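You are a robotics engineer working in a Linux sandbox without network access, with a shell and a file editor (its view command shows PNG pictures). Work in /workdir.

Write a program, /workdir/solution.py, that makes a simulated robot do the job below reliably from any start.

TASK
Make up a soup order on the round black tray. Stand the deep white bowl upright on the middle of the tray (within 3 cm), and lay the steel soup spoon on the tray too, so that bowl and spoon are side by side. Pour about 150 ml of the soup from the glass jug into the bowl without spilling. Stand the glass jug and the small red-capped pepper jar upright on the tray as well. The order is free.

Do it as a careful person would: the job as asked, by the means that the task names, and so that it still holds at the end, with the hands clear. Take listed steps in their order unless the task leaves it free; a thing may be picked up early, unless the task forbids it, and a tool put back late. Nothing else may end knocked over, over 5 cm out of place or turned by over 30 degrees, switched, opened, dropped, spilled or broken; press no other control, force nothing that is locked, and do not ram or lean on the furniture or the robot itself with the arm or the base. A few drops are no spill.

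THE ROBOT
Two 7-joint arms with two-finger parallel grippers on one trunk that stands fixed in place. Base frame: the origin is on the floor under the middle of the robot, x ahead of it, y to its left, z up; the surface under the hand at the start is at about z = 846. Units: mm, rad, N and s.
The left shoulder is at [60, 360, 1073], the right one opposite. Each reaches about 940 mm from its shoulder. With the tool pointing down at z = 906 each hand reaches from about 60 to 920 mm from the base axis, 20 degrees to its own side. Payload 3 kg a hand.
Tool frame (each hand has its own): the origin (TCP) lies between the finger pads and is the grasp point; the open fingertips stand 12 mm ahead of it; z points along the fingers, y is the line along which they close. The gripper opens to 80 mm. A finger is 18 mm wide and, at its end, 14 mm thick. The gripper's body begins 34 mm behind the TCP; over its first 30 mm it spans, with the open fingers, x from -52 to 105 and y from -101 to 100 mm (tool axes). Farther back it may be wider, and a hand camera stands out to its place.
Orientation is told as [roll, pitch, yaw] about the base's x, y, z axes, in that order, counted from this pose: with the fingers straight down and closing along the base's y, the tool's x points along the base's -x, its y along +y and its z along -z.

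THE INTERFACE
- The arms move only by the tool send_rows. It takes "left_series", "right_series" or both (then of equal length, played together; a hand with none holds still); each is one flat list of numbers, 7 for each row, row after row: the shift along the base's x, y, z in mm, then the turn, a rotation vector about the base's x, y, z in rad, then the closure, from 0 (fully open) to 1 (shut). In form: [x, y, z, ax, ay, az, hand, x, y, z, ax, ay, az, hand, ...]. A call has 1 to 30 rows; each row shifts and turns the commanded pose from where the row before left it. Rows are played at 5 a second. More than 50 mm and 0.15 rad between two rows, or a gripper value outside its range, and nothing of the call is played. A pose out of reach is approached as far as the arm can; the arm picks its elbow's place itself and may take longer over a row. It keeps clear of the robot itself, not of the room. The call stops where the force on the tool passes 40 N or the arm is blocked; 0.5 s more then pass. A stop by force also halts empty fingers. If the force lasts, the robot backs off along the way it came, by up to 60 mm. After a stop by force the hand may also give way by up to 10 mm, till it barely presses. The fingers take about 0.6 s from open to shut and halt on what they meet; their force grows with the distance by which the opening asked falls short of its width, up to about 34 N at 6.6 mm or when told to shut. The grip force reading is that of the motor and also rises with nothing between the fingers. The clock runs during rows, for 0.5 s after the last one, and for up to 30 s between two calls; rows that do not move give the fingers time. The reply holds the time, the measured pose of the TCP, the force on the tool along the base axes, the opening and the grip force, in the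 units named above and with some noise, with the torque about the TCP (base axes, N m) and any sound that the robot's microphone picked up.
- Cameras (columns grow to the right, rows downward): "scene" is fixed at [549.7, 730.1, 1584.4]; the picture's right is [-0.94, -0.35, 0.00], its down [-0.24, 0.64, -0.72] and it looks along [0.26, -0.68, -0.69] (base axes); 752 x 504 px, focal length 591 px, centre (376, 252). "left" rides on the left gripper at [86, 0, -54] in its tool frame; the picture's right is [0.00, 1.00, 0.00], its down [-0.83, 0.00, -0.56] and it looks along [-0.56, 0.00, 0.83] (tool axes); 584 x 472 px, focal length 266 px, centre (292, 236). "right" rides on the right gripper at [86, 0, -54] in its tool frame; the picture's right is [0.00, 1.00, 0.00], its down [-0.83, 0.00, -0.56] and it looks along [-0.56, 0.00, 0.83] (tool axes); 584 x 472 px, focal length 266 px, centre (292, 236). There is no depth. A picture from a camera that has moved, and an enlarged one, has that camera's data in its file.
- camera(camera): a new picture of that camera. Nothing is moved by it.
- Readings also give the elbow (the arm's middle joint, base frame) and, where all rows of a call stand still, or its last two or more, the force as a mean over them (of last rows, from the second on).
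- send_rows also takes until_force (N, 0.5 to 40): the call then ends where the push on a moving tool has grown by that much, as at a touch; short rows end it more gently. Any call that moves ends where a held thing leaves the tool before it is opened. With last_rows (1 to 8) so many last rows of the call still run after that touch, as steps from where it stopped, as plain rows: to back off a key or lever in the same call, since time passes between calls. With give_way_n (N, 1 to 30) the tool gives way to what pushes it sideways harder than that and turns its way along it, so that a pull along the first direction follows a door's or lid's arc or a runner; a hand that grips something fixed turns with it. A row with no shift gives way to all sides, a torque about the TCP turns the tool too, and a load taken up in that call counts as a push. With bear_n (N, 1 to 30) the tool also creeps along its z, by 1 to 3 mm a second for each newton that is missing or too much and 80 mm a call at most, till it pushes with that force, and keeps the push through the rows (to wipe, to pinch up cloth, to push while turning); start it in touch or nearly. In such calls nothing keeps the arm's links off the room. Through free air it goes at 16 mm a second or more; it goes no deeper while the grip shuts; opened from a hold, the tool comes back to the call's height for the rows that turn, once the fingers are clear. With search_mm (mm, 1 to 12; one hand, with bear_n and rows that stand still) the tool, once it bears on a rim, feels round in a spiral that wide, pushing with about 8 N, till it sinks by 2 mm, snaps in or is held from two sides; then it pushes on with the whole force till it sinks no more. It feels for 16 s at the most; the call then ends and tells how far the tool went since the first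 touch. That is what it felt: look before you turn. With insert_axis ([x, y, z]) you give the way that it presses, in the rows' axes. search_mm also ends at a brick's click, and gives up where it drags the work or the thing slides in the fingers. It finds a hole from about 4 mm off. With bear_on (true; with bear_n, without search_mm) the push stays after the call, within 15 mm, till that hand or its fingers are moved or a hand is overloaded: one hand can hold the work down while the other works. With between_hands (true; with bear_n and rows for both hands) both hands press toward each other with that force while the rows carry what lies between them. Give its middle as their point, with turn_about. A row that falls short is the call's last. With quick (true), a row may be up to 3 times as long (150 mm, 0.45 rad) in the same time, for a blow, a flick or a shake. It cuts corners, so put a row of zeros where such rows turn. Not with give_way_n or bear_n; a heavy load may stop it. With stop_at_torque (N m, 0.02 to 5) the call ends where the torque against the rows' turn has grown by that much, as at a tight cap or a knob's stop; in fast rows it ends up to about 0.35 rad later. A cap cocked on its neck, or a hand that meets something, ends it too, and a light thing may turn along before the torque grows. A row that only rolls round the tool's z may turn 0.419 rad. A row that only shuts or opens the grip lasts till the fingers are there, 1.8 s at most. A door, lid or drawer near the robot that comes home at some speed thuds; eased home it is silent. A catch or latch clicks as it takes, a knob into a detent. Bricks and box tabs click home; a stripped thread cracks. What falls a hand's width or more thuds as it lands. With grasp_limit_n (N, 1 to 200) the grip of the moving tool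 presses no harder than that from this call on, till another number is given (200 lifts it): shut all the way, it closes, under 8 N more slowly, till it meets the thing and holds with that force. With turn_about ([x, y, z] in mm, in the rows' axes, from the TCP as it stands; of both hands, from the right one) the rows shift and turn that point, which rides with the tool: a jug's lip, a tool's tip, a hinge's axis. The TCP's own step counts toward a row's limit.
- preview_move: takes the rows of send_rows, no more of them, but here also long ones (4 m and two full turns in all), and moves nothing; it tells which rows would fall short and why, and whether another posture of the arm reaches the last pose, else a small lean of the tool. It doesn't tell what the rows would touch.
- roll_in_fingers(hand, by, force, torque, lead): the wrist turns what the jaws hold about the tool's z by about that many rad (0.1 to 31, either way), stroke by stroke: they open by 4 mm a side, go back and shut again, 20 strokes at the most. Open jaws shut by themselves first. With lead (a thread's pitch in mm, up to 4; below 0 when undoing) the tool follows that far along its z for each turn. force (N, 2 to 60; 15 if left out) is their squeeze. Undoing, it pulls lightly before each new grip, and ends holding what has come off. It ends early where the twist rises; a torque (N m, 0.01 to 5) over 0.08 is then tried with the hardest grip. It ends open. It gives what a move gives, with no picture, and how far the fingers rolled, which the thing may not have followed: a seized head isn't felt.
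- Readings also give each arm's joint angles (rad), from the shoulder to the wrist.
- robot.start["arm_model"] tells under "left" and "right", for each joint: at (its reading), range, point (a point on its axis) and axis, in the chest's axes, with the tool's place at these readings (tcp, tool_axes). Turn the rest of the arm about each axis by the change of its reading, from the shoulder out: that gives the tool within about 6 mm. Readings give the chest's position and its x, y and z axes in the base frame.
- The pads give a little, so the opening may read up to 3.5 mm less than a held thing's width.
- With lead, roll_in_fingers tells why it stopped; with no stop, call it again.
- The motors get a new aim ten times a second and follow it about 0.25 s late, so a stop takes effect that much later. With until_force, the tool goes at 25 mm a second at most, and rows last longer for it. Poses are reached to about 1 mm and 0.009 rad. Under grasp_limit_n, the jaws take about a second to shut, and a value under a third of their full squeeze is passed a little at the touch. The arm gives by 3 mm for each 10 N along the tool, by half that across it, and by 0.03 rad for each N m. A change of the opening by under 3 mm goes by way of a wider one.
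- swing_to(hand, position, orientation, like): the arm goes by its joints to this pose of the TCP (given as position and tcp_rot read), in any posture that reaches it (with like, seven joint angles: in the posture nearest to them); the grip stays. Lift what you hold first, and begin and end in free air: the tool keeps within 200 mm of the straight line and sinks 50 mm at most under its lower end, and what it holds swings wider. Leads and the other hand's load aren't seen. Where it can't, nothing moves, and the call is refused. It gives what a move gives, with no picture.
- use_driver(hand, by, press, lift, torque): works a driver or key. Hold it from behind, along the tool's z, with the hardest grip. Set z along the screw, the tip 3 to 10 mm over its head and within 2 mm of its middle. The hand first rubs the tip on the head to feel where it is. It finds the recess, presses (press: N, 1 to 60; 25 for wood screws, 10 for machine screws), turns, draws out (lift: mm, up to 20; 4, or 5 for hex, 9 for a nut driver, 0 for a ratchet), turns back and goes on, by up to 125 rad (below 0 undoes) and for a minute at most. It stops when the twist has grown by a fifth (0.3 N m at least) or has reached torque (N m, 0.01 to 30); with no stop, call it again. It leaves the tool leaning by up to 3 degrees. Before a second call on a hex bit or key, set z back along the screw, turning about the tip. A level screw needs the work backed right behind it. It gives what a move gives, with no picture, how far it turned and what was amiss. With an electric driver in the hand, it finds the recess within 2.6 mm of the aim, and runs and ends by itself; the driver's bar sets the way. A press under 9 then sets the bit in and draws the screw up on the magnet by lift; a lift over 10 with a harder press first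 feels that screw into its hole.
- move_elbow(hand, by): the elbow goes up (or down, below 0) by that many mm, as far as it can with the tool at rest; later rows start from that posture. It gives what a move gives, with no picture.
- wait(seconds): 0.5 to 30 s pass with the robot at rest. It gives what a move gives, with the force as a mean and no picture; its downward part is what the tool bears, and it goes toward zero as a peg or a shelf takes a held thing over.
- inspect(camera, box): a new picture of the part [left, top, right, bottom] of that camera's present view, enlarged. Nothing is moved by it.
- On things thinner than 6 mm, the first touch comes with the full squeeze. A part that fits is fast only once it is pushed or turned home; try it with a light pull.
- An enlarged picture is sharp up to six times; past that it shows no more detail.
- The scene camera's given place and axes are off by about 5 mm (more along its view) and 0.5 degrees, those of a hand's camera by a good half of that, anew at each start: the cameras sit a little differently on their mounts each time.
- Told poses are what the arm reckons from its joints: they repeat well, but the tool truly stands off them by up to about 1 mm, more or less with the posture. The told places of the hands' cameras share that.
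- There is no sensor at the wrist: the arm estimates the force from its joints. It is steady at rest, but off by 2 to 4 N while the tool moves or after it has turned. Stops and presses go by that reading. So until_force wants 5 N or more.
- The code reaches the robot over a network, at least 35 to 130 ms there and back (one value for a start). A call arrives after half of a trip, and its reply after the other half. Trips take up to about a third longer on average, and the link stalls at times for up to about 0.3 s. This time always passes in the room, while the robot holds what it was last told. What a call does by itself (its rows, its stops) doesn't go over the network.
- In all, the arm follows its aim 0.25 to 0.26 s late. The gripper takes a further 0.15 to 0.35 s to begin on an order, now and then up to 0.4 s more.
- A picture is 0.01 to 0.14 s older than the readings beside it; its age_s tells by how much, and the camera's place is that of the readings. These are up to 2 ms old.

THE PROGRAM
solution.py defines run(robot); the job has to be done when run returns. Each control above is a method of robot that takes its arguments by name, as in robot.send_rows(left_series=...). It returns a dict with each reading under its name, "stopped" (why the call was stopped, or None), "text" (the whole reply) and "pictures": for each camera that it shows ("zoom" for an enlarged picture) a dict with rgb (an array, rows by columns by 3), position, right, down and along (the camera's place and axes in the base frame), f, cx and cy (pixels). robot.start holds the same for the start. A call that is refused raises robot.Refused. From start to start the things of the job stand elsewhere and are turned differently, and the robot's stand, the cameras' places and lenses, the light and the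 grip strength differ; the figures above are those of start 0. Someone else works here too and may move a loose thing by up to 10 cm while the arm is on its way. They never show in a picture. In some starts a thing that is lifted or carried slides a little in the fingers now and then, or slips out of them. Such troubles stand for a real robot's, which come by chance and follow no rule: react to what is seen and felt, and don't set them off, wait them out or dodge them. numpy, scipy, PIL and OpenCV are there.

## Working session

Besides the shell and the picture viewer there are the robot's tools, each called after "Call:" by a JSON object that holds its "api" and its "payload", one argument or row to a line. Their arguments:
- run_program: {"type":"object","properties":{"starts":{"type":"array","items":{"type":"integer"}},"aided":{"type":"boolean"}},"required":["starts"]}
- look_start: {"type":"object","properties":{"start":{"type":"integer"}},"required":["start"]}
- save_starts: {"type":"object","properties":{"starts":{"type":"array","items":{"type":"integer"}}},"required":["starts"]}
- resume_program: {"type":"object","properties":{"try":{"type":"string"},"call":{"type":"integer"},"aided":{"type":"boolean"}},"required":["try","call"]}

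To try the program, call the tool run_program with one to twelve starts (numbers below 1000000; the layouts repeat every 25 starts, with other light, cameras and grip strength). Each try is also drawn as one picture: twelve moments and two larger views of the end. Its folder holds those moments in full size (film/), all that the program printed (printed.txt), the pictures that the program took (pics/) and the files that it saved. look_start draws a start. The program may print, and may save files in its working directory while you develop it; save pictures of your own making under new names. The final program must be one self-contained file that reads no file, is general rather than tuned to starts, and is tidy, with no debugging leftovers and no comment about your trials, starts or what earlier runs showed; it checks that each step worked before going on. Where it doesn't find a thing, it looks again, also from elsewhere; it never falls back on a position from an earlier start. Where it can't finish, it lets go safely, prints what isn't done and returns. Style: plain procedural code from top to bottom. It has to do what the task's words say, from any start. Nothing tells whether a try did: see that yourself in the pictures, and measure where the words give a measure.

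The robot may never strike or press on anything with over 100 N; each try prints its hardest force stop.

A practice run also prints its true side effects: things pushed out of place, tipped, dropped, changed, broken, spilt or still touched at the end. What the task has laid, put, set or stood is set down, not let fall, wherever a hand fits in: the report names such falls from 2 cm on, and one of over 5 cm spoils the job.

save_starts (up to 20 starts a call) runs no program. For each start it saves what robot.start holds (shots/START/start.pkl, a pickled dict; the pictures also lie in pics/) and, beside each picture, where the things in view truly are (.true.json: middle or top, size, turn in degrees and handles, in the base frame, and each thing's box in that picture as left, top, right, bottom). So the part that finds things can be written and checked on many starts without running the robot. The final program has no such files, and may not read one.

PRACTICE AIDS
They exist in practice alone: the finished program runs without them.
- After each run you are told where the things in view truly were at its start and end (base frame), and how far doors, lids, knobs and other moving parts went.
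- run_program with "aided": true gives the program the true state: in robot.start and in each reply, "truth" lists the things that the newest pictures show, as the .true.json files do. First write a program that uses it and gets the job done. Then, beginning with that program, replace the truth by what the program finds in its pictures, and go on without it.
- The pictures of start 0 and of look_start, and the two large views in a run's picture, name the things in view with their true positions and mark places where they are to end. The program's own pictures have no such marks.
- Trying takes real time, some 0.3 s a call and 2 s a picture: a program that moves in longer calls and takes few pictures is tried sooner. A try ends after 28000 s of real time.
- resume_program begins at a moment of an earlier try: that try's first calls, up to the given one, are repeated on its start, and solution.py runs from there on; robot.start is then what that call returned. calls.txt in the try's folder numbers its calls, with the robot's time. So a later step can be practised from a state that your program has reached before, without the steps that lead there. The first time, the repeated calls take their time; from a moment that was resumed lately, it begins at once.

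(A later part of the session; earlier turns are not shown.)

Call:
{"api": "run_program", "payload": {
  "starts": [100,101,102,103,104,105,106,107,108,109,110,111]
}}

```text
start 100: the program ran to its end; ended at 341 s after 151 calls; force stops 0; side effects: none; picture: runs/023_start100/film.png
truly, at the start (base frame, mm): deep bowl middle [855.0, 104.0, 883.0], turned -90.0 degrees; round serving tray middle [670.0, -155.0, 859.0], turned -90.0 degrees; soup spoon middle [633.0, 184.0, 858.0], turned 40.0 degrees; small glass jug middle [608.0, 339.0, 924.0], turned -112.0 degrees; spice jar middle [977.0, 251.0, 917.0], turned -20.0 degrees; sandwich press switch middle [699.0, 390.0, 878.0], turned to -7.0 degrees (shut -7.0, open 7.0)
truly, at the end (base frame, mm): deep bowl middle [680.0, -161.0, 891.0], turned -98.0 degrees; round serving tray middle [670.0, -155.0, 859.0], turned -90.0 degrees; soup spoon middle [670.0, -278.0, 866.0], turned 0.0 degrees; small glass jug middle [566.0, -77.0, 932.0], turned 61.0 degrees; spice jar middle [698.0, -35.0, 925.0], turned -96.0 degrees; dishwasher power button middle [519.0, -746.0, 818.0], slid to -0.0 (shut 0.0, open 4.0); dishwasher start button middle [519.0, -786.0, 818.0], slid to -0.0 (shut 0.0, open 4.0); sandwich press plate middle [813.0, 500.0, 943.0], turned to -0.0 degrees (shut 0.0, open 100.0)
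truly, parts that move: sandwich press switch turns from -7 (shut) to 7 (open) degrees: -7 at the start, -7 to -7 on the way, -7 at the end; sandwich press plate turns from 0 (shut) to 100 (open) degrees: -0 at the start, -0 to -0 on the way, -0 at the end; fridge counter cutlery drawer slides from 0 (shut) to 344 (open) mm: 0 at the start, 0 to 0 on the way, 0 at the end; fridge counter right door turns from 0 (shut) to 105 (open) degrees: 0 at the start, 0 to 0 on the way, 0 at the end; fridge counter defrost button slides from 0 (shut) to 4 (open) mm: -0 at the start, -0 to -0 on the way, -0 at the end; fridge counter power button slides from 0 (shut) to 4 (open) mm: -0 at the start, -0 to -0 on the way, -0 at the end; dishwasher power button slides from 0 (shut) to 4 (open) mm: -0 at the start, -0 to -0 on the way, -0 at the end; dishwasher start button slides from 0 (shut) to 4 (open) mm: -0 at the start, -0 to -0 on the way, -0 at the end
Poured: 155 ml.
The order is made up.

start 101: the program ran to its end; ended at 342 s after 155 calls; force stops 0; side effects: none; picture: runs/023_start101/film.png
truly, at the start (base frame, mm): deep bowl middle [855.0, 4.0, 883.0], turned -90.0 degrees; round serving tray middle [670.0, -255.0, 859.0], turned -90.0 degrees; soup spoon middle [709.0, 85.0, 858.0], turned -91.0 degrees; small glass jug middle [625.0, 102.0, 924.0], turned -100.0 degrees; spice jar middle [877.0, 139.0, 917.0], turned -78.0 degrees; sandwich press switch middle [699.0, 290.0, 878.0], turned to -7.0 degrees (shut -7.0, open 7.0)
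truly, at the end (base frame, mm): deep bowl middle [680.0, -260.0, 891.0], turned -68.0 degrees; round serving tray middle [670.0, -255.0, 859.0], turned -90.0 degrees; soup spoon middle [670.0, -376.0, 866.0], turned -1.0 degrees; small glass jug middle [573.0, -179.0, 932.0], turned 47.0 degrees; spice jar middle [702.0, -132.0, 925.0], turned -93.0 degrees
truly, parts that move: sandwich press switch turns from -7 (shut) to 7 (open) degrees: -7 at the start, -7 to -7 on the way, -7 at the end; sandwich press plate turns from 0 (shut) to 100 (open) degrees: -0 at the start, -0 to -0 on the way, -0 at the end; fridge counter cutlery drawer slides from 0 (shut) to 344 (open) mm: 0 at the start, 0 to 0 on the way, 0 at the end; fridge counter power button slides from 0 (shut) to 4 (open) mm: -0 at the start, -0 to -0 on the way, -0 at the end; toaster browning dial turns from 0 (shut) to 250 (open) degrees: 100 at the start, 100 to 100 on the way, 100 at the end
Poured: 155 ml.
The order is made up.

start 102: the program ran to its end; ended at 325 s after 154 calls; force stops 0; side effects: none; picture: runs/023_start102/film.png
truly, at the start (base frame, mm): deep bowl middle [855.0, -46.0, 883.0], turned -90.0 degrees; round serving tray middle [670.0, -305.0, 859.0], turned -90.0 degrees; soup spoon middle [601.0, 44.0, 858.0], turned -73.0 degrees; small glass jug middle [599.0, 239.0, 924.0], turned -55.0 degrees; spice jar middle [719.0, 32.0, 917.0], turned 97.0 degrees; sandwich press switch middle [699.0, 240.0, 878.0], turned to -7.0 degrees (shut -7.0, open 7.0)
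truly, at the end (base frame, mm): deep bowl middle [681.0, -313.0, 891.0], turned -88.0 degrees; round serving tray middle [670.0, -305.0, 859.0], turned -90.0 degrees; soup spoon middle [670.0, -427.0, 866.0], turned 0.0 degrees; small glass jug middle [568.0, -231.0, 932.0], turned 44.0 degrees; spice jar middle [699.0, -181.0, 925.0], turned 97.0 degrees
truly, parts that move: sandwich press switch turns from -7 (shut) to 7 (open) degrees: -7 at the start, -7 to -7 on the way, -7 at the end; sandwich press plate turns from 0 (shut) to 100 (open) degrees: -0 at the start, -0 to -0 on the way, -0 at the end; fridge counter cutlery drawer slides from 0 (shut) to 344 (open) mm: 0 at the start, 0 to 0 on the way, 0 at the end; fridge counter right door turns from 0 (shut) to 105 (open) degrees: 0 at the start, 0 to 0 on the way, 0 at the end; fridge counter defrost button slides from 0 (shut) to 4 (open) mm: -0 at the start, -0 to -0 on the way, -0 at the end; fridge counter power button slides from 0 (shut) to 4 (open) mm: -0 at the start, -0 to -0 on the way, -0 at the end; toaster browning dial turns from 0 (shut) to 250 (open) degrees: 100 at the start, 100 to 100 on the way, 100 at the end
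Poured: 155 ml.
The order is made up.

start 103: the program ran to its end; ended at 319 s after 149 calls; force stops 0; side effects: none; picture: runs/023_start103/film.png
truly, at the start (base frame, mm): deep bowl middle [855.0, 54.0, 883.0], turned -90.0 degrees; round serving tray middle [670.0, -205.0, 859.0], turned -90.0 degrees; soup spoon middle [621.0, 67.0, 858.0], turned 176.0 degrees; small glass jug middle [589.0, 301.0, 924.0], turned -87.0 degrees; spice jar middle [820.0, 224.0, 917.0], turned 79.0 degrees; sandwich press switch middle [699.0, 340.0, 878.0], turned to -7.0 degrees (shut -7.0, open 7.0); side plate middle [971.0, 351.0, 1388.0], turned -90.0 degrees; side plate middle [969.0, 349.0, 1397.0], turned -90.0 degrees; side plate middle [970.0, 349.0, 1406.0], turned -90.0 degrees; side plate middle [969.0, 350.0, 1415.0], turned -91.0 degrees; side plate middle [970.0, 351.0, 1424.0], turned -90.0 degrees; side plate middle [969.0, 349.0, 1433.0], turned -90.0 degrees; sandwich press plate middle [813.0, 450.0, 943.0], turned to -0.0 degrees (shut 0.0, open 100.0); side plate middle [969.0, 350.0, 1442.0], turned -90.0 degrees
truly, at the end (base frame, mm): deep bowl middle [678.0, -214.0, 891.0], turned -89.0 degrees; round serving tray middle [670.0, -205.0, 859.0], turned -90.0 degrees; soup spoon middle [669.0, -330.0, 866.0], turned -180.0 degrees; small glass jug middle [569.0, -133.0, 932.0], turned 49.0 degrees; spice jar middle [697.0, -83.0, 925.0], turned 64.0 degrees
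truly, parts that move: sandwich press switch turns from -7 (shut) to 7 (open) degrees: -7 at the start, -7 to -7 on the way, -7 at the end; sandwich press plate turns from 0 (shut) to 100 (open) degrees: -0 at the start, -0 to -0 on the way, -0 at the end; fridge counter cutlery drawer slides from 0 (shut) to 344 (open) mm: 0 at the start, 0 to 0 on the way, 0 at the end; fridge counter defrost button slides from 0 (shut) to 4 (open) mm: -0 at the start, -0 to -0 on the way, -0 at the end; fridge counter power button slides from 0 (shut) to 4 (open) mm: -0 at the start, -0 to -0 on the way, -0 at the end
Poured: 158 ml.
The order is made up.

start 104: the program ran to its end; ended at 321 s after 148 calls; force stops 0; side effects: none; picture: runs/023_start104/film.png
truly, at the start (base frame, mm): deep bowl middle [855.0, 4.0, 883.0], turned -90.0 degrees; round serving tray middle [670.0, -255.0, 859.0], turned -90.0 degrees; soup spoon middle [647.0, 16.0, 858.0], turned 27.0 degrees; small glass jug middle [592.0, 158.0, 924.0], turned 100.0 degrees; spice jar middle [827.0, 185.0, 917.0], turned 42.0 degrees; sandwich press switch middle [699.0, 290.0, 878.0], turned to -7.0 degrees (shut -7.0, open 7.0); sandwich press plate middle [813.0, 400.0, 943.0], turned to -0.0 degrees (shut 0.0, open 100.0)
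truly, at the end (base frame, mm): deep bowl middle [680.0, -261.0, 891.0], turned -92.0 degrees; round serving tray middle [670.0, -255.0, 859.0], turned -90.0 degrees; soup spoon middle [672.0, -379.0, 866.0], turned 0.0 degrees; small glass jug middle [567.0, -178.0, 932.0], turned 50.0 degrees; spice jar middle [696.0, -132.0, 925.0], turned -3.0 degrees; toaster browning dial middle [672.0, 770.0, 888.0], turned to 100.0 degrees (shut 0.0, open 250.0)
truly, parts that move: sandwich press switch turns from -7 (shut) to 7 (open) degrees: -7 at the start, -7 to -7 on the way, -7 at the end; sandwich press plate turns from 0 (shut) to 100 (open) degrees: -0 at the start, -0 to -0 on the way, -0 at the end; fridge counter cutlery drawer slides from 0 (shut) to 344 (open) mm: 0 at the start, 0 to 0 on the way, 0 at the end; fridge counter power button slides from 0 (shut) to 4 (open) mm: -0 at the start, -0 to -0 on the way, -0 at the end; fridge counter defrost button slides from 0 (shut) to 4 (open) mm: -0 at the start, -0 to -0 on the way, -0 at the end; toaster browning dial turns from 0 (shut) to 250 (open) degrees: 100 at the start, 100 to 100 on the way, 100 at the end
Poured: 141 ml.
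The order is made up.

start 105: the program ran to its end; ended at 326 s after 151 calls; force stops 0; side effects: none; picture: runs/023_start105/film.png
truly, at the start (base frame, mm): deep bowl middle [938.0, 70.0, 883.0], turned 166.0 degrees; round serving tray middle [670.0, -255.0, 859.0], turned -90.0 degrees; soup spoon middle [698.0, 21.0, 858.0], turned 9.0 degrees; small glass jug middle [614.0, 284.0, 924.0], turned -77.0 degrees; spice jar middle [752.0, 173.0, 917.0], turned -131.0 degrees; sandwich press switch middle [699.0, 290.0, 878.0], turned to -7.0 degrees (shut -7.0, open 7.0); oblong plate middle [971.0, -250.0, 1053.0], turned -89.0 degrees; oblong plate middle [973.0, -247.0, 1042.0], turned -89.0 degrees
truly, at the end (base frame, mm): deep bowl middle [677.0, -262.0, 891.0], turned 143.0 degrees; round serving tray middle [670.0, -255.0, 859.0], turned -90.0 degrees; soup spoon middle [670.0, -378.0, 866.0], turned -1.0 degrees; small glass jug middle [567.0, -176.0, 932.0], turned 48.0 degrees; spice jar middle [700.0, -130.0, 925.0], turned -131.0 degrees
truly, parts that move: sandwich press switch turns from -7 (shut) to 7 (open) degrees: -7 at the start, -7 to -7 on the way, -7 at the end; sandwich press plate turns from 0 (shut) to 100 (open) degrees: -0 at the start, -0 to -0 on the way, -0 at the end; fridge counter cutlery drawer slides from 0 (shut) to 344 (open) mm: 0 at the start, 0 to 0 on the way, 0 at the end; fridge counter defrost button slides from 0 (shut) to 4 (open) mm: -0 at the start, -0 to -0 on the way, -0 at the end; fridge counter power button slides from 0 (shut) to 4 (open) mm: -0 at the start, -0 to -0 on the way, -0 at the end; toaster browning dial turns from 0 (shut) to 250 (open) degrees: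 100 at the start, 100 to 100 on the way, 100 at the end
Poured: 157 ml.
The order is made up.

start 106: the program ran to its end; ended at 377 s after 174 calls; force stops 0; side effects: none; picture: runs/023_start106/film.png
truly, at the start (base frame, mm): deep bowl middle [855.0, 54.0, 883.0], turned -90.0 degrees; round serving tray middle [670.0, -205.0, 859.0], turned -90.0 degrees; soup spoon middle [641.0, 33.0, 858.0], turned -6.0 degrees; small glass jug middle [592.0, 437.0, 924.0], turned 127.0 degrees; spice jar middle [631.0, 124.0, 917.0], turned -97.0 degrees; sandwich press switch middle [699.0, 340.0, 878.0], turned to -7.0 degrees (shut -7.0, open 7.0); oblong plate middle [971.0, -200.0, 1053.0], turned -89.0 degrees; oblong plate middle [973.0, -197.0, 1042.0], turned -89.0 degrees; oblong plate middle [973.0, -200.0, 1032.0], turned -89.0 degrees; oblong plate middle [973.0, -197.0, 1021.0], turned -91.0 degrees; oblong plate middle [970.0, -199.0, 1010.0], turned -91.0 degrees
truly, at the end (base frame, mm): deep bowl middle [679.0, -211.0, 891.0], turned -112.0 degrees; round serving tray middle [670.0, -205.0, 859.0], turned -90.0 degrees; soup spoon middle [672.0, -326.0, 866.0], turned -4.0 degrees; small glass jug middle [572.0, -129.0, 932.0], turned 55.0 degrees; spice jar middle [699.0, -79.0, 925.0], turned -97.0 degrees; sandwich press switch middle [699.0, 340.0, 878.0], turned to -7.0 degrees (shut -7.0, open 7.0)
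truly, parts that move: sandwich press switch turns from -7 (shut) to 7 (open) degrees: -7 at the start, -7 to -7 on the way, -7 at the end; sandwich press plate turns from 0 (shut) to 100 (open) degrees: -0 at the start, -0 to -0 on the way, -0 at the end; toaster browning dial turns from 0 (shut) to 250 (open) degrees: 100 at the start, 100 to 100 on the way, 100 at the end; toaster cancel button slides from 0 (shut) to 2 (open) mm: -0 at the start, -0 to -0 on the way, -0 at the end; fridge counter cutlery drawer slides from 0 (shut) to 344 (open) mm: 0 at the start, 0 to 0 on the way, 0 at the end; fridge counter defrost button slides from 0 (shut) to 4 (open) mm: -0 at the start, -0 to -0 on the way, -0 at the end; fridge counter power button slides from 0 (shut) to 4 (open) mm: -0 at the start, -0 to -0 on the way, -0 at the end; dishwasher power button slides from 0 (shut) to 4 (open) mm: -0 at the start, -0 to -0 on the way, -0 at the end
The jug did not arrive over the bowl.
Poured: 154 ml.
The order is made up.

start 107: the program ran to its end; ended at 322 s after 150 calls; force stops 0; side effects: none; picture: runs/023_start107/film.png
truly, at the start (base frame, mm): deep bowl middle [855.0, 4.0, 883.0], turned -90.0 degrees; round serving tray middle [670.0, -255.0, 859.0], turned -90.0 degrees; soup spoon middle [623.0, 55.0, 858.0], turned 70.0 degrees; small glass jug middle [631.0, 234.0, 924.0], turned -63.0 degrees; spice jar middle [779.0, 150.0, 917.0], turned 176.0 degrees; sandwich press plate middle [813.0, 400.0, 943.0], turned to -0.0 degrees (shut 0.0, open 100.0); sandwich press middle [836.0, 400.0, 884.0], turned -90.0 degrees; side plate middle [971.0, 301.0, 1388.0], turned -90.0 degrees; side plate middle [969.0, 299.0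, 1397.0], turned -90.0 degrees; side plate middle [970.0, 299.0, 1406.0], turned -90.0 degrees; side plate middle [969.0, 300.0, 1415.0], turned -91.0 degrees; side plate middle [970.0, 301.0, 1424.0], turned -90.0 degrees; side plate middle [969.0, 299.0, 1433.0], turned -90.0 degrees; side plate middle [969.0, 301.0, 1442.0], turned -90.0 degrees; oblong plate middle [972.0, -249.0, 1053.0], turned -89.0 degrees
truly, at the end (base frame, mm): deep bowl middle [679.0, -263.0, 891.0], turned -87.0 degrees; round serving tray middle [670.0, -255.0, 859.0], turned -90.0 degrees; soup spoon middle [673.0, -377.0, 866.0], turned 0.0 degrees; small glass jug middle [567.0, -179.0, 932.0], turned 48.0 degrees; spice jar middle [699.0, -130.0, 925.0], turned 176.0 degrees
truly, parts that move: sandwich press plate turns from 0 (shut) to 100 (open) degrees: -0 at the start, -0 to -0 on the way, -0 at the end; sandwich press switch turns from -7 (shut) to 7 (open) degrees: -7 at the start, -7 to -7 on the way, -7 at the end; fridge counter cutlery drawer slides from 0 (shut) to 344 (open) mm: 0 at the start, 0 to 0 on the way, 0 at the end; fridge counter right door turns from 0 (shut) to 105 (open) degrees: 0 at the start, 0 to 0 on the way, 0 at the end; fridge counter defrost button slides from 0 (shut) to 4 (open) mm: -0 at the start, -0 to -0 on the way, -0 at the end; fridge counter power button slides from 0 (shut) to 4 (open) mm: -0 at the start, -0 to -0 on the way, -0 at the end; toaster browning dial turns from 0 (shut) to 250 (open) degrees: 100 at the start, 100 to 100 on the way, 100 at the end
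Poured: 153 ml.
The order is made up.

start 108: the program ran to its end; ended at 358 s after 160 calls; force stops 0; side effects: none; picture: runs/023_start108/film.png
truly, at the start (base frame, mm): deep bowl middle [922.0, 52.0, 883.0], turned -2.0 degrees; round serving tray middle [670.0, -255.0, 859.0], turned -90.0 degrees; soup spoon middle [687.0, 128.0, 858.0], turned -110.0 degrees; small glass jug middle [594.0, 327.0, 924.0], turned 107.0 degrees; spice jar middle [571.0, 118.0, 917.0], turned 82.0 degrees; sandwich press switch middle [699.0, 290.0, 878.0], turned to -7.0 degrees (shut -7.0, open 7.0); sandwich press plate middle [813.0, 400.0, 943.0], turned to -0.0 degrees (shut 0.0, open 100.0); oblong plate middle [971.0, -250.0, 1053.0], turned -89.0 degrees; oblong plate middle [973.0, -247.0, 1042.0], turned -89.0 degrees; oblong plate middle [973.0, -250.0, 1032.0], turned -89.0 degrees; oblong plate middle [973.0, -247.0, 1021.0], turned -91.0 degrees; oblong plate middle [970.0, -249.0, 1010.0], turned -91.0 degrees; oblong plate middle [974.0, -247.0, 1000.0], turned -91.0 degrees; oblong plate middle [973.0, -248.0, 989.0], turned -91.0 degrees; sandwich press middle [836.0, 400.0, 884.0], turned -90.0 degrees; oblong plate middle [973.0, -248.0, 979.0], turned -91.0 degrees
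truly, at the end (base frame, mm): deep bowl middle [680.0, -264.0, 891.0], turned 7.0 degrees; round serving tray middle [670.0, -255.0, 859.0], turned -90.0 degrees; soup spoon middle [680.0, -379.0, 866.0], turned -1.0 degrees; small glass jug middle [568.0, -177.0, 932.0], turned 50.0 degrees; spice jar middle [699.0, -129.0, 925.0], turned 82.0 degrees; toaster browning dial middle [672.0, 770.0, 888.0], turned to 100.0 degrees (shut 0.0, open 250.0)
truly, parts that move: sandwich press switch turns from -7 (shut) to 7 (open) degrees: -7 at the start, -7 to -7 on the way, -7 at the end; sandwich press plate turns from 0 (shut) to 100 (open) degrees: -0 at the start, -0 to -0 on the way, -0 at the end; toaster browning dial turns from 0 (shut) to 250 (open) degrees: 100 at the start, 100 to 100 on the way, 100 at the end; fridge counter cutlery drawer slides from 0 (shut) to 344 (open) mm: 0 at the start, 0 to 0 on the way, 0 at the end; fridge counter defrost button slides from 0 (shut) to 4 (open) mm: -0 at the start, -0 to -0 on the way, -0 at the end; fridge counter power button slides from 0 (shut) to 4 (open) mm: -0 at the start, -0 to -0 on the way, -0 at the end
The spoon is not where it was.
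Poured: 150 ml.
The order is made up.

start 109: the program ran to its end; ended at 349 s after 150 calls; force stops 0; side effects: none; picture: runs/023_start109/film.png
truly, at the start (base frame, mm): deep bowl middle [855.0, 4.0, 883.0], turned -90.0 degrees; round serving tray middle [670.0, -255.0, 859.0], turned -90.0 degrees; soup spoon middle [597.0, 131.0, 858.0], turned -92.0 degrees; small glass jug middle [584.0, 392.0, 924.0], turned 106.0 degrees; spice jar middle [845.0, 181.0, 917.0], turned 42.0 degrees; sandwich press switch middle [699.0, 290.0, 878.0], turned to -7.0 degrees (shut -7.0, open 7.0); sandwich press plate middle [813.0, 400.0, 943.0], turned to -0.0 degrees (shut 0.0, open 100.0); sandwich press middle [836.0, 400.0, 884.0], turned -90.0 degrees
truly, at the end (base frame, mm): deep bowl middle [681.0, -258.0, 891.0], turned -93.0 degrees; round serving tray middle [670.0, -255.0, 859.0], turned -90.0 degrees; soup spoon middle [670.0, -376.0, 866.0], turned 0.0 degrees; small glass jug middle [569.0, -182.0, 932.0], turned 48.0 degrees; spice jar middle [697.0, -128.0, 925.0], turned 12.0 degrees; toaster browning dial middle [672.0, 770.0, 888.0], turned to 100.0 degrees (shut 0.0, open 250.0)
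truly, parts that move: sandwich press switch turns from -7 (shut) to 7 (open) degrees: -7 at the start, -7 to -7 on the way, -7 at the end; sandwich press plate turns from 0 (shut) to 100 (open) degrees: -0 at the start, -0 to -0 on the way, -0 at the end; toaster browning dial turns from 0 (shut) to 250 (open) degrees: 100 at the start, 100 to 100 on the way, 100 at the end; toaster lever slides from 0 (shut) to 76 (open) mm: -0 at the start, -0 to -0 on the way, -0 at the end; toaster cancel button slides from 0 (shut) to 2 (open) mm: -0 at the start, -0 to -0 on the way, -0 at the end; fridge counter right door turns from 0 (shut) to 105 (open) degrees: 0 at the start, 0 to 0 on the way, 0 at the end; fridge counter cutlery drawer slides from 0 (shut) to 344 (open) mm: 0 at the start, 0 to 0 on the way, 0 at the end; fridge counter defrost button slides from 0 (shut) to 4 (open) mm: -0 at the start, -0 to -0 on the way, -0 at the end
Poured: 155 ml.
The order is made up.

start 110: the program ran to its end; ended at 325 s after 149 calls; force stops 0; side effects: none; picture: runs/023_start110/film.png
truly, at the start (base frame, mm): deep bowl middle [862.0, 165.0, 883.0], turned -64.0 degrees; round serving tray middle [670.0, -205.0, 859.0], turned -90.0 degrees; soup spoon middle [650.0, 85.0, 858.0], turned -90.0 degrees; small glass jug middle [630.0, 239.0, 924.0], turned -90.0 degrees; spice jar middle [620.0, 340.0, 918.0], turned 97.0 degrees; sandwich press switch middle [699.0, 340.0, 878.0], turned to -7.0 degrees (shut -7.0, open 7.0); oblong plate middle [971.0, -200.0, 1053.0], turned -89.0 degrees; oblong plate middle [973.0, -197.0, 1042.0], turned -89.0 degrees; oblong plate middle [973.0, -200.0, 1032.0], turned -89.0 degrees; oblong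 plate middle [973.0, -197.0, 1021.0], turned -91.0 degrees; oblong plate middle [970.0, -199.0, 1010.0], turned -91.0 degrees
truly, at the end (base frame, mm): deep bowl middle [680.0, -214.0, 891.0], turned -68.0 degrees; round serving tray middle [670.0, -205.0, 859.0], turned -90.0 degrees; soup spoon middle [670.0, -328.0, 866.0], turned 0.0 degrees; small glass jug middle [572.0, -128.0, 932.0], turned 54.0 degrees; spice jar middle [698.0, -79.0, 925.0], turned 113.0 degrees; sandwich press switch middle [699.0, 340.0, 878.0], turned to -7.0 degrees (shut -7.0, open 7.0)
truly, parts that move: sandwich press switch turns from -7 (shut) to 7 (open) degrees: -7 at the start, -7 to -7 on the way, -7 at the end; sandwich press plate turns from 0 (shut) to 100 (open) degrees: -0 at the start, -0 to -0 on the way, -0 at the end; fridge counter cutlery drawer slides from 0 (shut) to 344 (open) mm: 0 at the start, 0 to 0 on the way, 0 at the end; fridge counter power button slides from 0 (shut) to 4 (open) mm: -0 at the start, -0 to -0 on the way, -0 at the end; dishwasher power button slides from 0 (shut) to 4 (open) mm: -0 at the start, -0 to -0 on the way, -0 at the end
Poured: 153 ml.
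The order is made up.

start 111: the program ran to its end; ended at 336 s after 152 calls; force stops 0; side effects: none; picture: runs/023_start111/film.png
truly, at the start (base frame, mm): deep bowl middle [855.0, 4.0, 883.0], turned -90.0 degrees; round serving tray middle [670.0, -255.0, 859.0], turned -90.0 degrees; soup spoon middle [650.0, 35.0, 858.0], turned -90.0 degrees; small glass jug middle [581.0, 234.0, 924.0], turned -84.0 degrees; spice jar middle [938.0, 169.0, 917.0], turned -139.0 degrees; sandwich press switch middle [699.0, 290.0, 878.0], turned to -7.0 degrees (shut -7.0, open 7.0); sandwich press plate middle [813.0, 400.0, 943.0], turned to -0.0 degrees (shut 0.0, open 100.0)
truly, at the end (base frame, mm): deep bowl middle [676.0, -262.0, 891.0], turned -83.0 degrees; round serving tray middle [670.0, -255.0, 859.0], turned -90.0 degrees; soup spoon middle [669.0, -380.0, 866.0], turned 0.0 degrees; small glass jug middle [567.0, -181.0, 932.0], turned 50.0 degrees; spice jar middle [698.0, -131.0, 925.0], turned 116.0 degrees
truly, parts that move: sandwich press switch turns from -7 (shut) to 7 (open) degrees: -7 at the start, -7 to -7 on the way, -7 at the end; sandwich press plate turns from 0 (shut) to 100 (open) degrees: -0 at the start, -0 to -0 on the way, -0 at the end; fridge counter cutlery drawer slides from 0 (shut) to 344 (open) mm: 0 at the start, 0 to 0 on the way, 0 at the end; fridge counter defrost button slides from 0 (shut) to 4 (open) mm: -0 at the start, -0 to -0 on the way, -0 at the end; fridge counter power button slides from 0 (shut) to 4 (open) mm: -0 at the start, -0 to -0 on the way, -0 at the end; toaster browning dial turns from 0 (shut) to 250 (open) degrees: 100 at the start, 100 to 100 on the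 way, 100 at the end
Poured: 149 ml.
The order is made up.
```

```bash
cd /workdir && ls && cat build.sh && wc -l src/*.py && ls tries 2>/dev/null | tail -30
```

```text
bdrop.sh
build.sh
data.py
ik.py
lg.sh
lib0.py
lib1.py
log.txt
m1.py
m2.py
m3.py
m4.py
m5.py
mov.py
pics
rep.py
runs
sheet.py
shots
solution.py
src
src_bak1
start0
t1.py
t10.py
t11.py
t12.py
t13.py
t14.py
t15.py
t16.py
t17.py
t2.py
t3.py
t4.py
t5.py
t6.py
t7.py
t8.py
t9.py
tpert.py
tplan.py
truth.py
undef.py
v
vol.py
vt.py
wid.py
worlds.pkl
cd /workdir; cat src/a_head.py src/b_motion.py src/c_see.py src/d_plan.py src/d_survey.py src/e_act.py > solution.py
[ "$1" = dev ] && cat src/dev_log.py >> solution.py
python -c "import ast;ast.parse(open('/workdir/solution.py').read())"; wc -l solution.py
   68 src/a_head.py
  150 src/b_motion.py
  278 src/c_see.py
  343 src/d_plan.py
   86 src/d_survey.py
   77 src/dev_aided.py
   35 src/dev_drop.py
   47 src/dev_log.py
   11 src/dev_resume.py
  261 src/e_act.py
 1356 total
```

```bash
cd /workdir && cat src/a_head.py src/b_motion.py
```

```text
"""Make up a soup order on the round tray.

The hands survey the counter, then bring spoon, bowl, jug and jar to their places on the
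tray one at a time, surveying again after each. Last, the right hand pours, and the amount
is read from the soup's level in the jug.

Lengths are in mm and angles in degrees. A pose is [x, y, z, roll, pitch, yaw] of the TCP.
A thing's place is [x, y, z of its foot, yaw]; the yaw points to the spoon's head or to the
jug's handle.
"""
import itertools

import cv2
import numpy as np
from scipy import ndimage
from scipy.spatial.transform import Rotation

# ---------------------------------------------------------------- the robot

SIDE = {'left': 1, 'right': -1}
TOOL_DOWN = np.diag([-1.0, 1.0, -1.0])
HOME = {hand: np.array([420.0, 520.0 * side, 1160, 0, 0, 0]) for hand, side in SIDE.items()}
HOME_JOINTS = [-0.42, -0.5, 0.0, 2.3, 0.0, 1.35, -0.42]
POUR_JOINTS = [-0.7, 0.1, 0.7, 2.3, 2.2, 1.0, 0.4]
CAMERA_ON_TOOL = np.array([86.0, 0.0, -54.0])
FULL_OPEN = 80.0
STAND_OFF, SIDE_STAND_OFF = 50.0, 70.0
MOST_STEPS = 16

# ---------------------------------------------------------------- the things

COUNTER_Z = 850.0
TRAY_FLOOR, TRAY_RIM, TRAY_FLAT, TRAY_RADIUS = 8.0, 18.0, 167.0, 191.0
PORTION_ML = 150.0
BOWL_GRIP, SPOON_HEAD = 48.0, 63.0
NECK, LIP_RADIUS, JUG_HEIGHT, POUR_HEIGHT = 111.0, 33.7, 148.0, 181.0
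SLICES = np.arange(5.25, JUG_HEIGHT, 0.5)
BORE = np.interp(SLICES, [5, 12, 49, 109, 148], [25, 36.5, 39, 27.3, 30.7])
VOLUMES = np.cumsum(np.pi * BORE ** 2 * 0.5) / 1000

# Balls that make up the jug when it is tipped: x, y, z in its own frame, and radius.
JUG_BALLS = np.array([(0, 0, 28, 41), (0, 0, 52, 42), (0, 0, 85, 36), (0, 0, 125, 35),
                      (52, 0, 64, 12), (53, 0, 88, 12), (52, 0, 112, 12)], float)

# Upright cylinders that enclose each thing: offset along its yaw, radius, bottom, top.
CYLINDERS = {
    'spoon': [(82, 15, 0, 16), (65, 19, 0, 16), (48, 15, 0, 16), (22, 9, 0, 14), (0, 9, 0, 14),
              (-22, 9, 0, 12), (-44, 10, 0, 10), (-66, 10, 0, 8), (-88, 10, 0, 8)],
    'bowl': [(0, 62, 0, 15), (0, 74, 15, 40), (0, 84, 40, 66)],
    'jug': [(0, 42, 0, 90), (0, 34, 90, 148), (44, 7, 45, 128), (57, 7, 60, 125)],
    'jar': [(0, 30, 0, 100), (0, 26, 100, 135)],
}
OPENING = {'spoon': 38.0, 'bowl': 48.0, 'jug': FULL_OPEN, 'jar': FULL_OPEN}
HELD_WIDTH = {'spoon': (1.5, 20), 'spoon on edge': (1.5, 4.5), 'bowl': (1.5, 16), 'jar': (43, 57),
              'jug': (56, 70), 'jug by its neck': (56, 63.9)}
LEEWAY = {'spoon': 20.0, 'bowl': 13.0, 'jug': 18.0, 'jar': 13.0}
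CARRY_HEIGHT = {'spoon': 28.0, 'bowl': 40.0, 'jug': 33.0, 'jar': 32.0}

# The rest of the kitchen, from the foot of the sandwich press: x, y, z ranges, corner radius.
FURNITURE = [
    (-135, 135, -153, 153, 0, 118, 25),     # sandwich press
    (-195, -110, -115, 115, 0, 97, 35),     # its handle
    (32, 245, -805, -494, 0, 220, 15),      # stack of plates
    (-170, 170, 255, 565, 0, 215, 0),       # toaster
    (220, 400, -1500, 1500, 0, 900, 0),     # wall and sockets
    (10, 400, -1500, 1500, 475, 900, 0),    # shelf
]
COUNTER_FRONT = -286.0


# ---------------------------------------------------------------- geometry

def heading(angle):
    angle = np.radians(angle)
    return np.stack([np.cos(angle), np.sin(angle)], -1)


def bearing(vector):
    return np.degrees(np.arctan2(vector[..., 1], vector[..., 0]))


def wrapped(angle):
    return (angle + 180.0) % 360.0 - 180.0


def length(vector):
    return np.linalg.norm(vector, axis=-1)


def unit(vector):
    return vector / np.maximum(length(vector), 1e-9)[..., None]


def across(vector, axis):
    """The unit vector along the part of vector that is square to the unit axis."""
    return unit(vector - np.sum(vector * axis, -1, keepdims=True) * axis)


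def placed(points, place):
    """Points of a thing's own frame in the base frame; both arguments broadcast."""
    c, s = np.moveaxis(heading(place[..., 3]), -1, 0)
    x, y, z = np.moveaxis(points[..., :3], -1, 0)
    return place[..., :3] + np.stack(np.broadcast_arrays(c * x - s * y, s * x + c * y, z), -1)


def turn_of(poses):
    return Rotation.from_euler('xyz', poses[..., 3:], degrees=True)


def tool_axes(poses):
    return turn_of(poses).as_matrix() @ TOOL_DOWN


def shifted(poses, shift):
    moved = np.array(poses, float)
    moved[..., :3] += shift
    return moved


def backed(poses, by):
    return shifted(poses, -by * tool_axes(poses)[..., 2])


def moved_with(follower, before, after):
    """A pose or place, shifted and turned as another one went from before to after."""
    turn = wrapped(after[-1] - before[-1])
    return np.r_[placed(follower[:3] - before[:3], np.r_[after[:3], turn]),
                 follower[3:-1], follower[-1] + turn]


def shoulder(hand):
    return np.array([60.0, 360.0 * SIDE[hand], 1073.0])


# ---------------------------------------------------------------- moving

def call(bot, control, **arguments):
    reply = getattr(bot['robot'], control)(**arguments)
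    bot['now'].update(reply)
    return reply


def rows_through(bot, hand, poses):
    """The flat list of rows that takes the hand from where it is through the poses."""
    points = np.vstack([bot['now'][hand + '_position'], poses[:, :3]])
    turns = Rotation.from_euler(
        'xyz', np.vstack([bot['now'][hand + '_tcp_rot'], np.radians(poses[:, 3:])]))
    closure = np.full((len(poses), 1), 1 - bot['opening'][hand] / FULL_OPEN)
    rows = np.hstack([np.diff(points, axis=0), (turns[1:] * turns[:-1].inv()).as_rotvec(), closure])
    return rows.ravel().tolist()


def in_steps(corners, step, turn):
    """The poses along the corners, at most so many mm and degrees apart."""
    poses = [corners[0]]
    for a, b in zip(corners, corners[1:]):
        count = max(1, length(b[:3] - a[:3]) / step, np.abs(b[3:] - a[3:]).sum() / turn)
        poses.extend(np.linspace(a, b, int(np.ceil(count)) + 1)[1:])
    return np.array(poses)


def move_hands(bot, ways, step=42.0, turn=7.0, **options):
    """Takes each hand through its list of poses. False where one was stopped or fell short."""
    ways = {hand: in_steps([bot['aim'][hand], *way], step, turn) for hand, way in ways.items()}
    count = max(len(way) for way in ways.values())
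    for part in np.array_split(np.arange(count), -(-count // 30)):
        poses = {hand: way[np.minimum(part, len(way) - 1)] for hand, way in ways.items()}
        series = {hand + '_series': rows_through(bot, hand, poses[hand]) for hand in ways}
        reply = call(bot, 'send_rows', **series, **options)
        stopped = reply['stopped'] or any(length(way[-1, :3] - reply[hand + '_position']) > 7.5
                                          for hand, way in poses.items())
        for hand, way in poses.items():
            if stopped:
                turn_now = Rotation.from_euler('xyz', reply[hand + '_tcp_rot'])
                nearest = way[np.argmin((turn_of(way) * turn_now.inv()).magnitude())]
                bot['aim'][hand] = np.r_[reply[hand + '_position'], nearest[3:]]
            else:
                bot['aim'][hand] = way[-1]
        if stopped:
            return False
    return True


def move(bot, hand, *poses, **options):
    return move_hands(bot, {hand: poses}, **options)


def in_reach(bot, hand, corners):
    poses = in_steps([bot['aim'][hand], *corners], 400.0, 100.0)
    try:
        reply = bot['robot'].preview_move(**{hand + '_series': rows_through(bot, hand, poses)})
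    except bot['robot'].Refused:
        return False
    return 'fall short' not in reply['text']


def swing(bot, hand, pose, joints):
    try:
        reply = call(bot, 'swing_to', hand=hand, position=pose[:3].tolist(),
                     orientation=np.radians(pose[3:]).tolist(), like=joints)
    except bot['robot'].Refused:
        return False
    bot['aim'][hand] = pose
    if reply['stopped']:
        bot['aim'][hand] = np.r_[reply[hand + '_position'], np.degrees(reply[hand + '_tcp_rot'])]
    return not reply['stopped']


def set_fingers(bot, hand, opening):
    """Opens or shuts the fingers and gives the width at which they come to rest."""
    bot['opening'][hand] = opening
    call(bot, 'send_rows', **{hand + '_series': [0, 0, 0, 0, 0, 0, 1 - opening / FULL_OPEN]})
    return bot['now'][hand + '_gripper_width']


def holds(bot, hand, name):
    least, most = HELD_WIDTH[name]
    return least < bot['now'][hand + '_gripper_width'] < most
```

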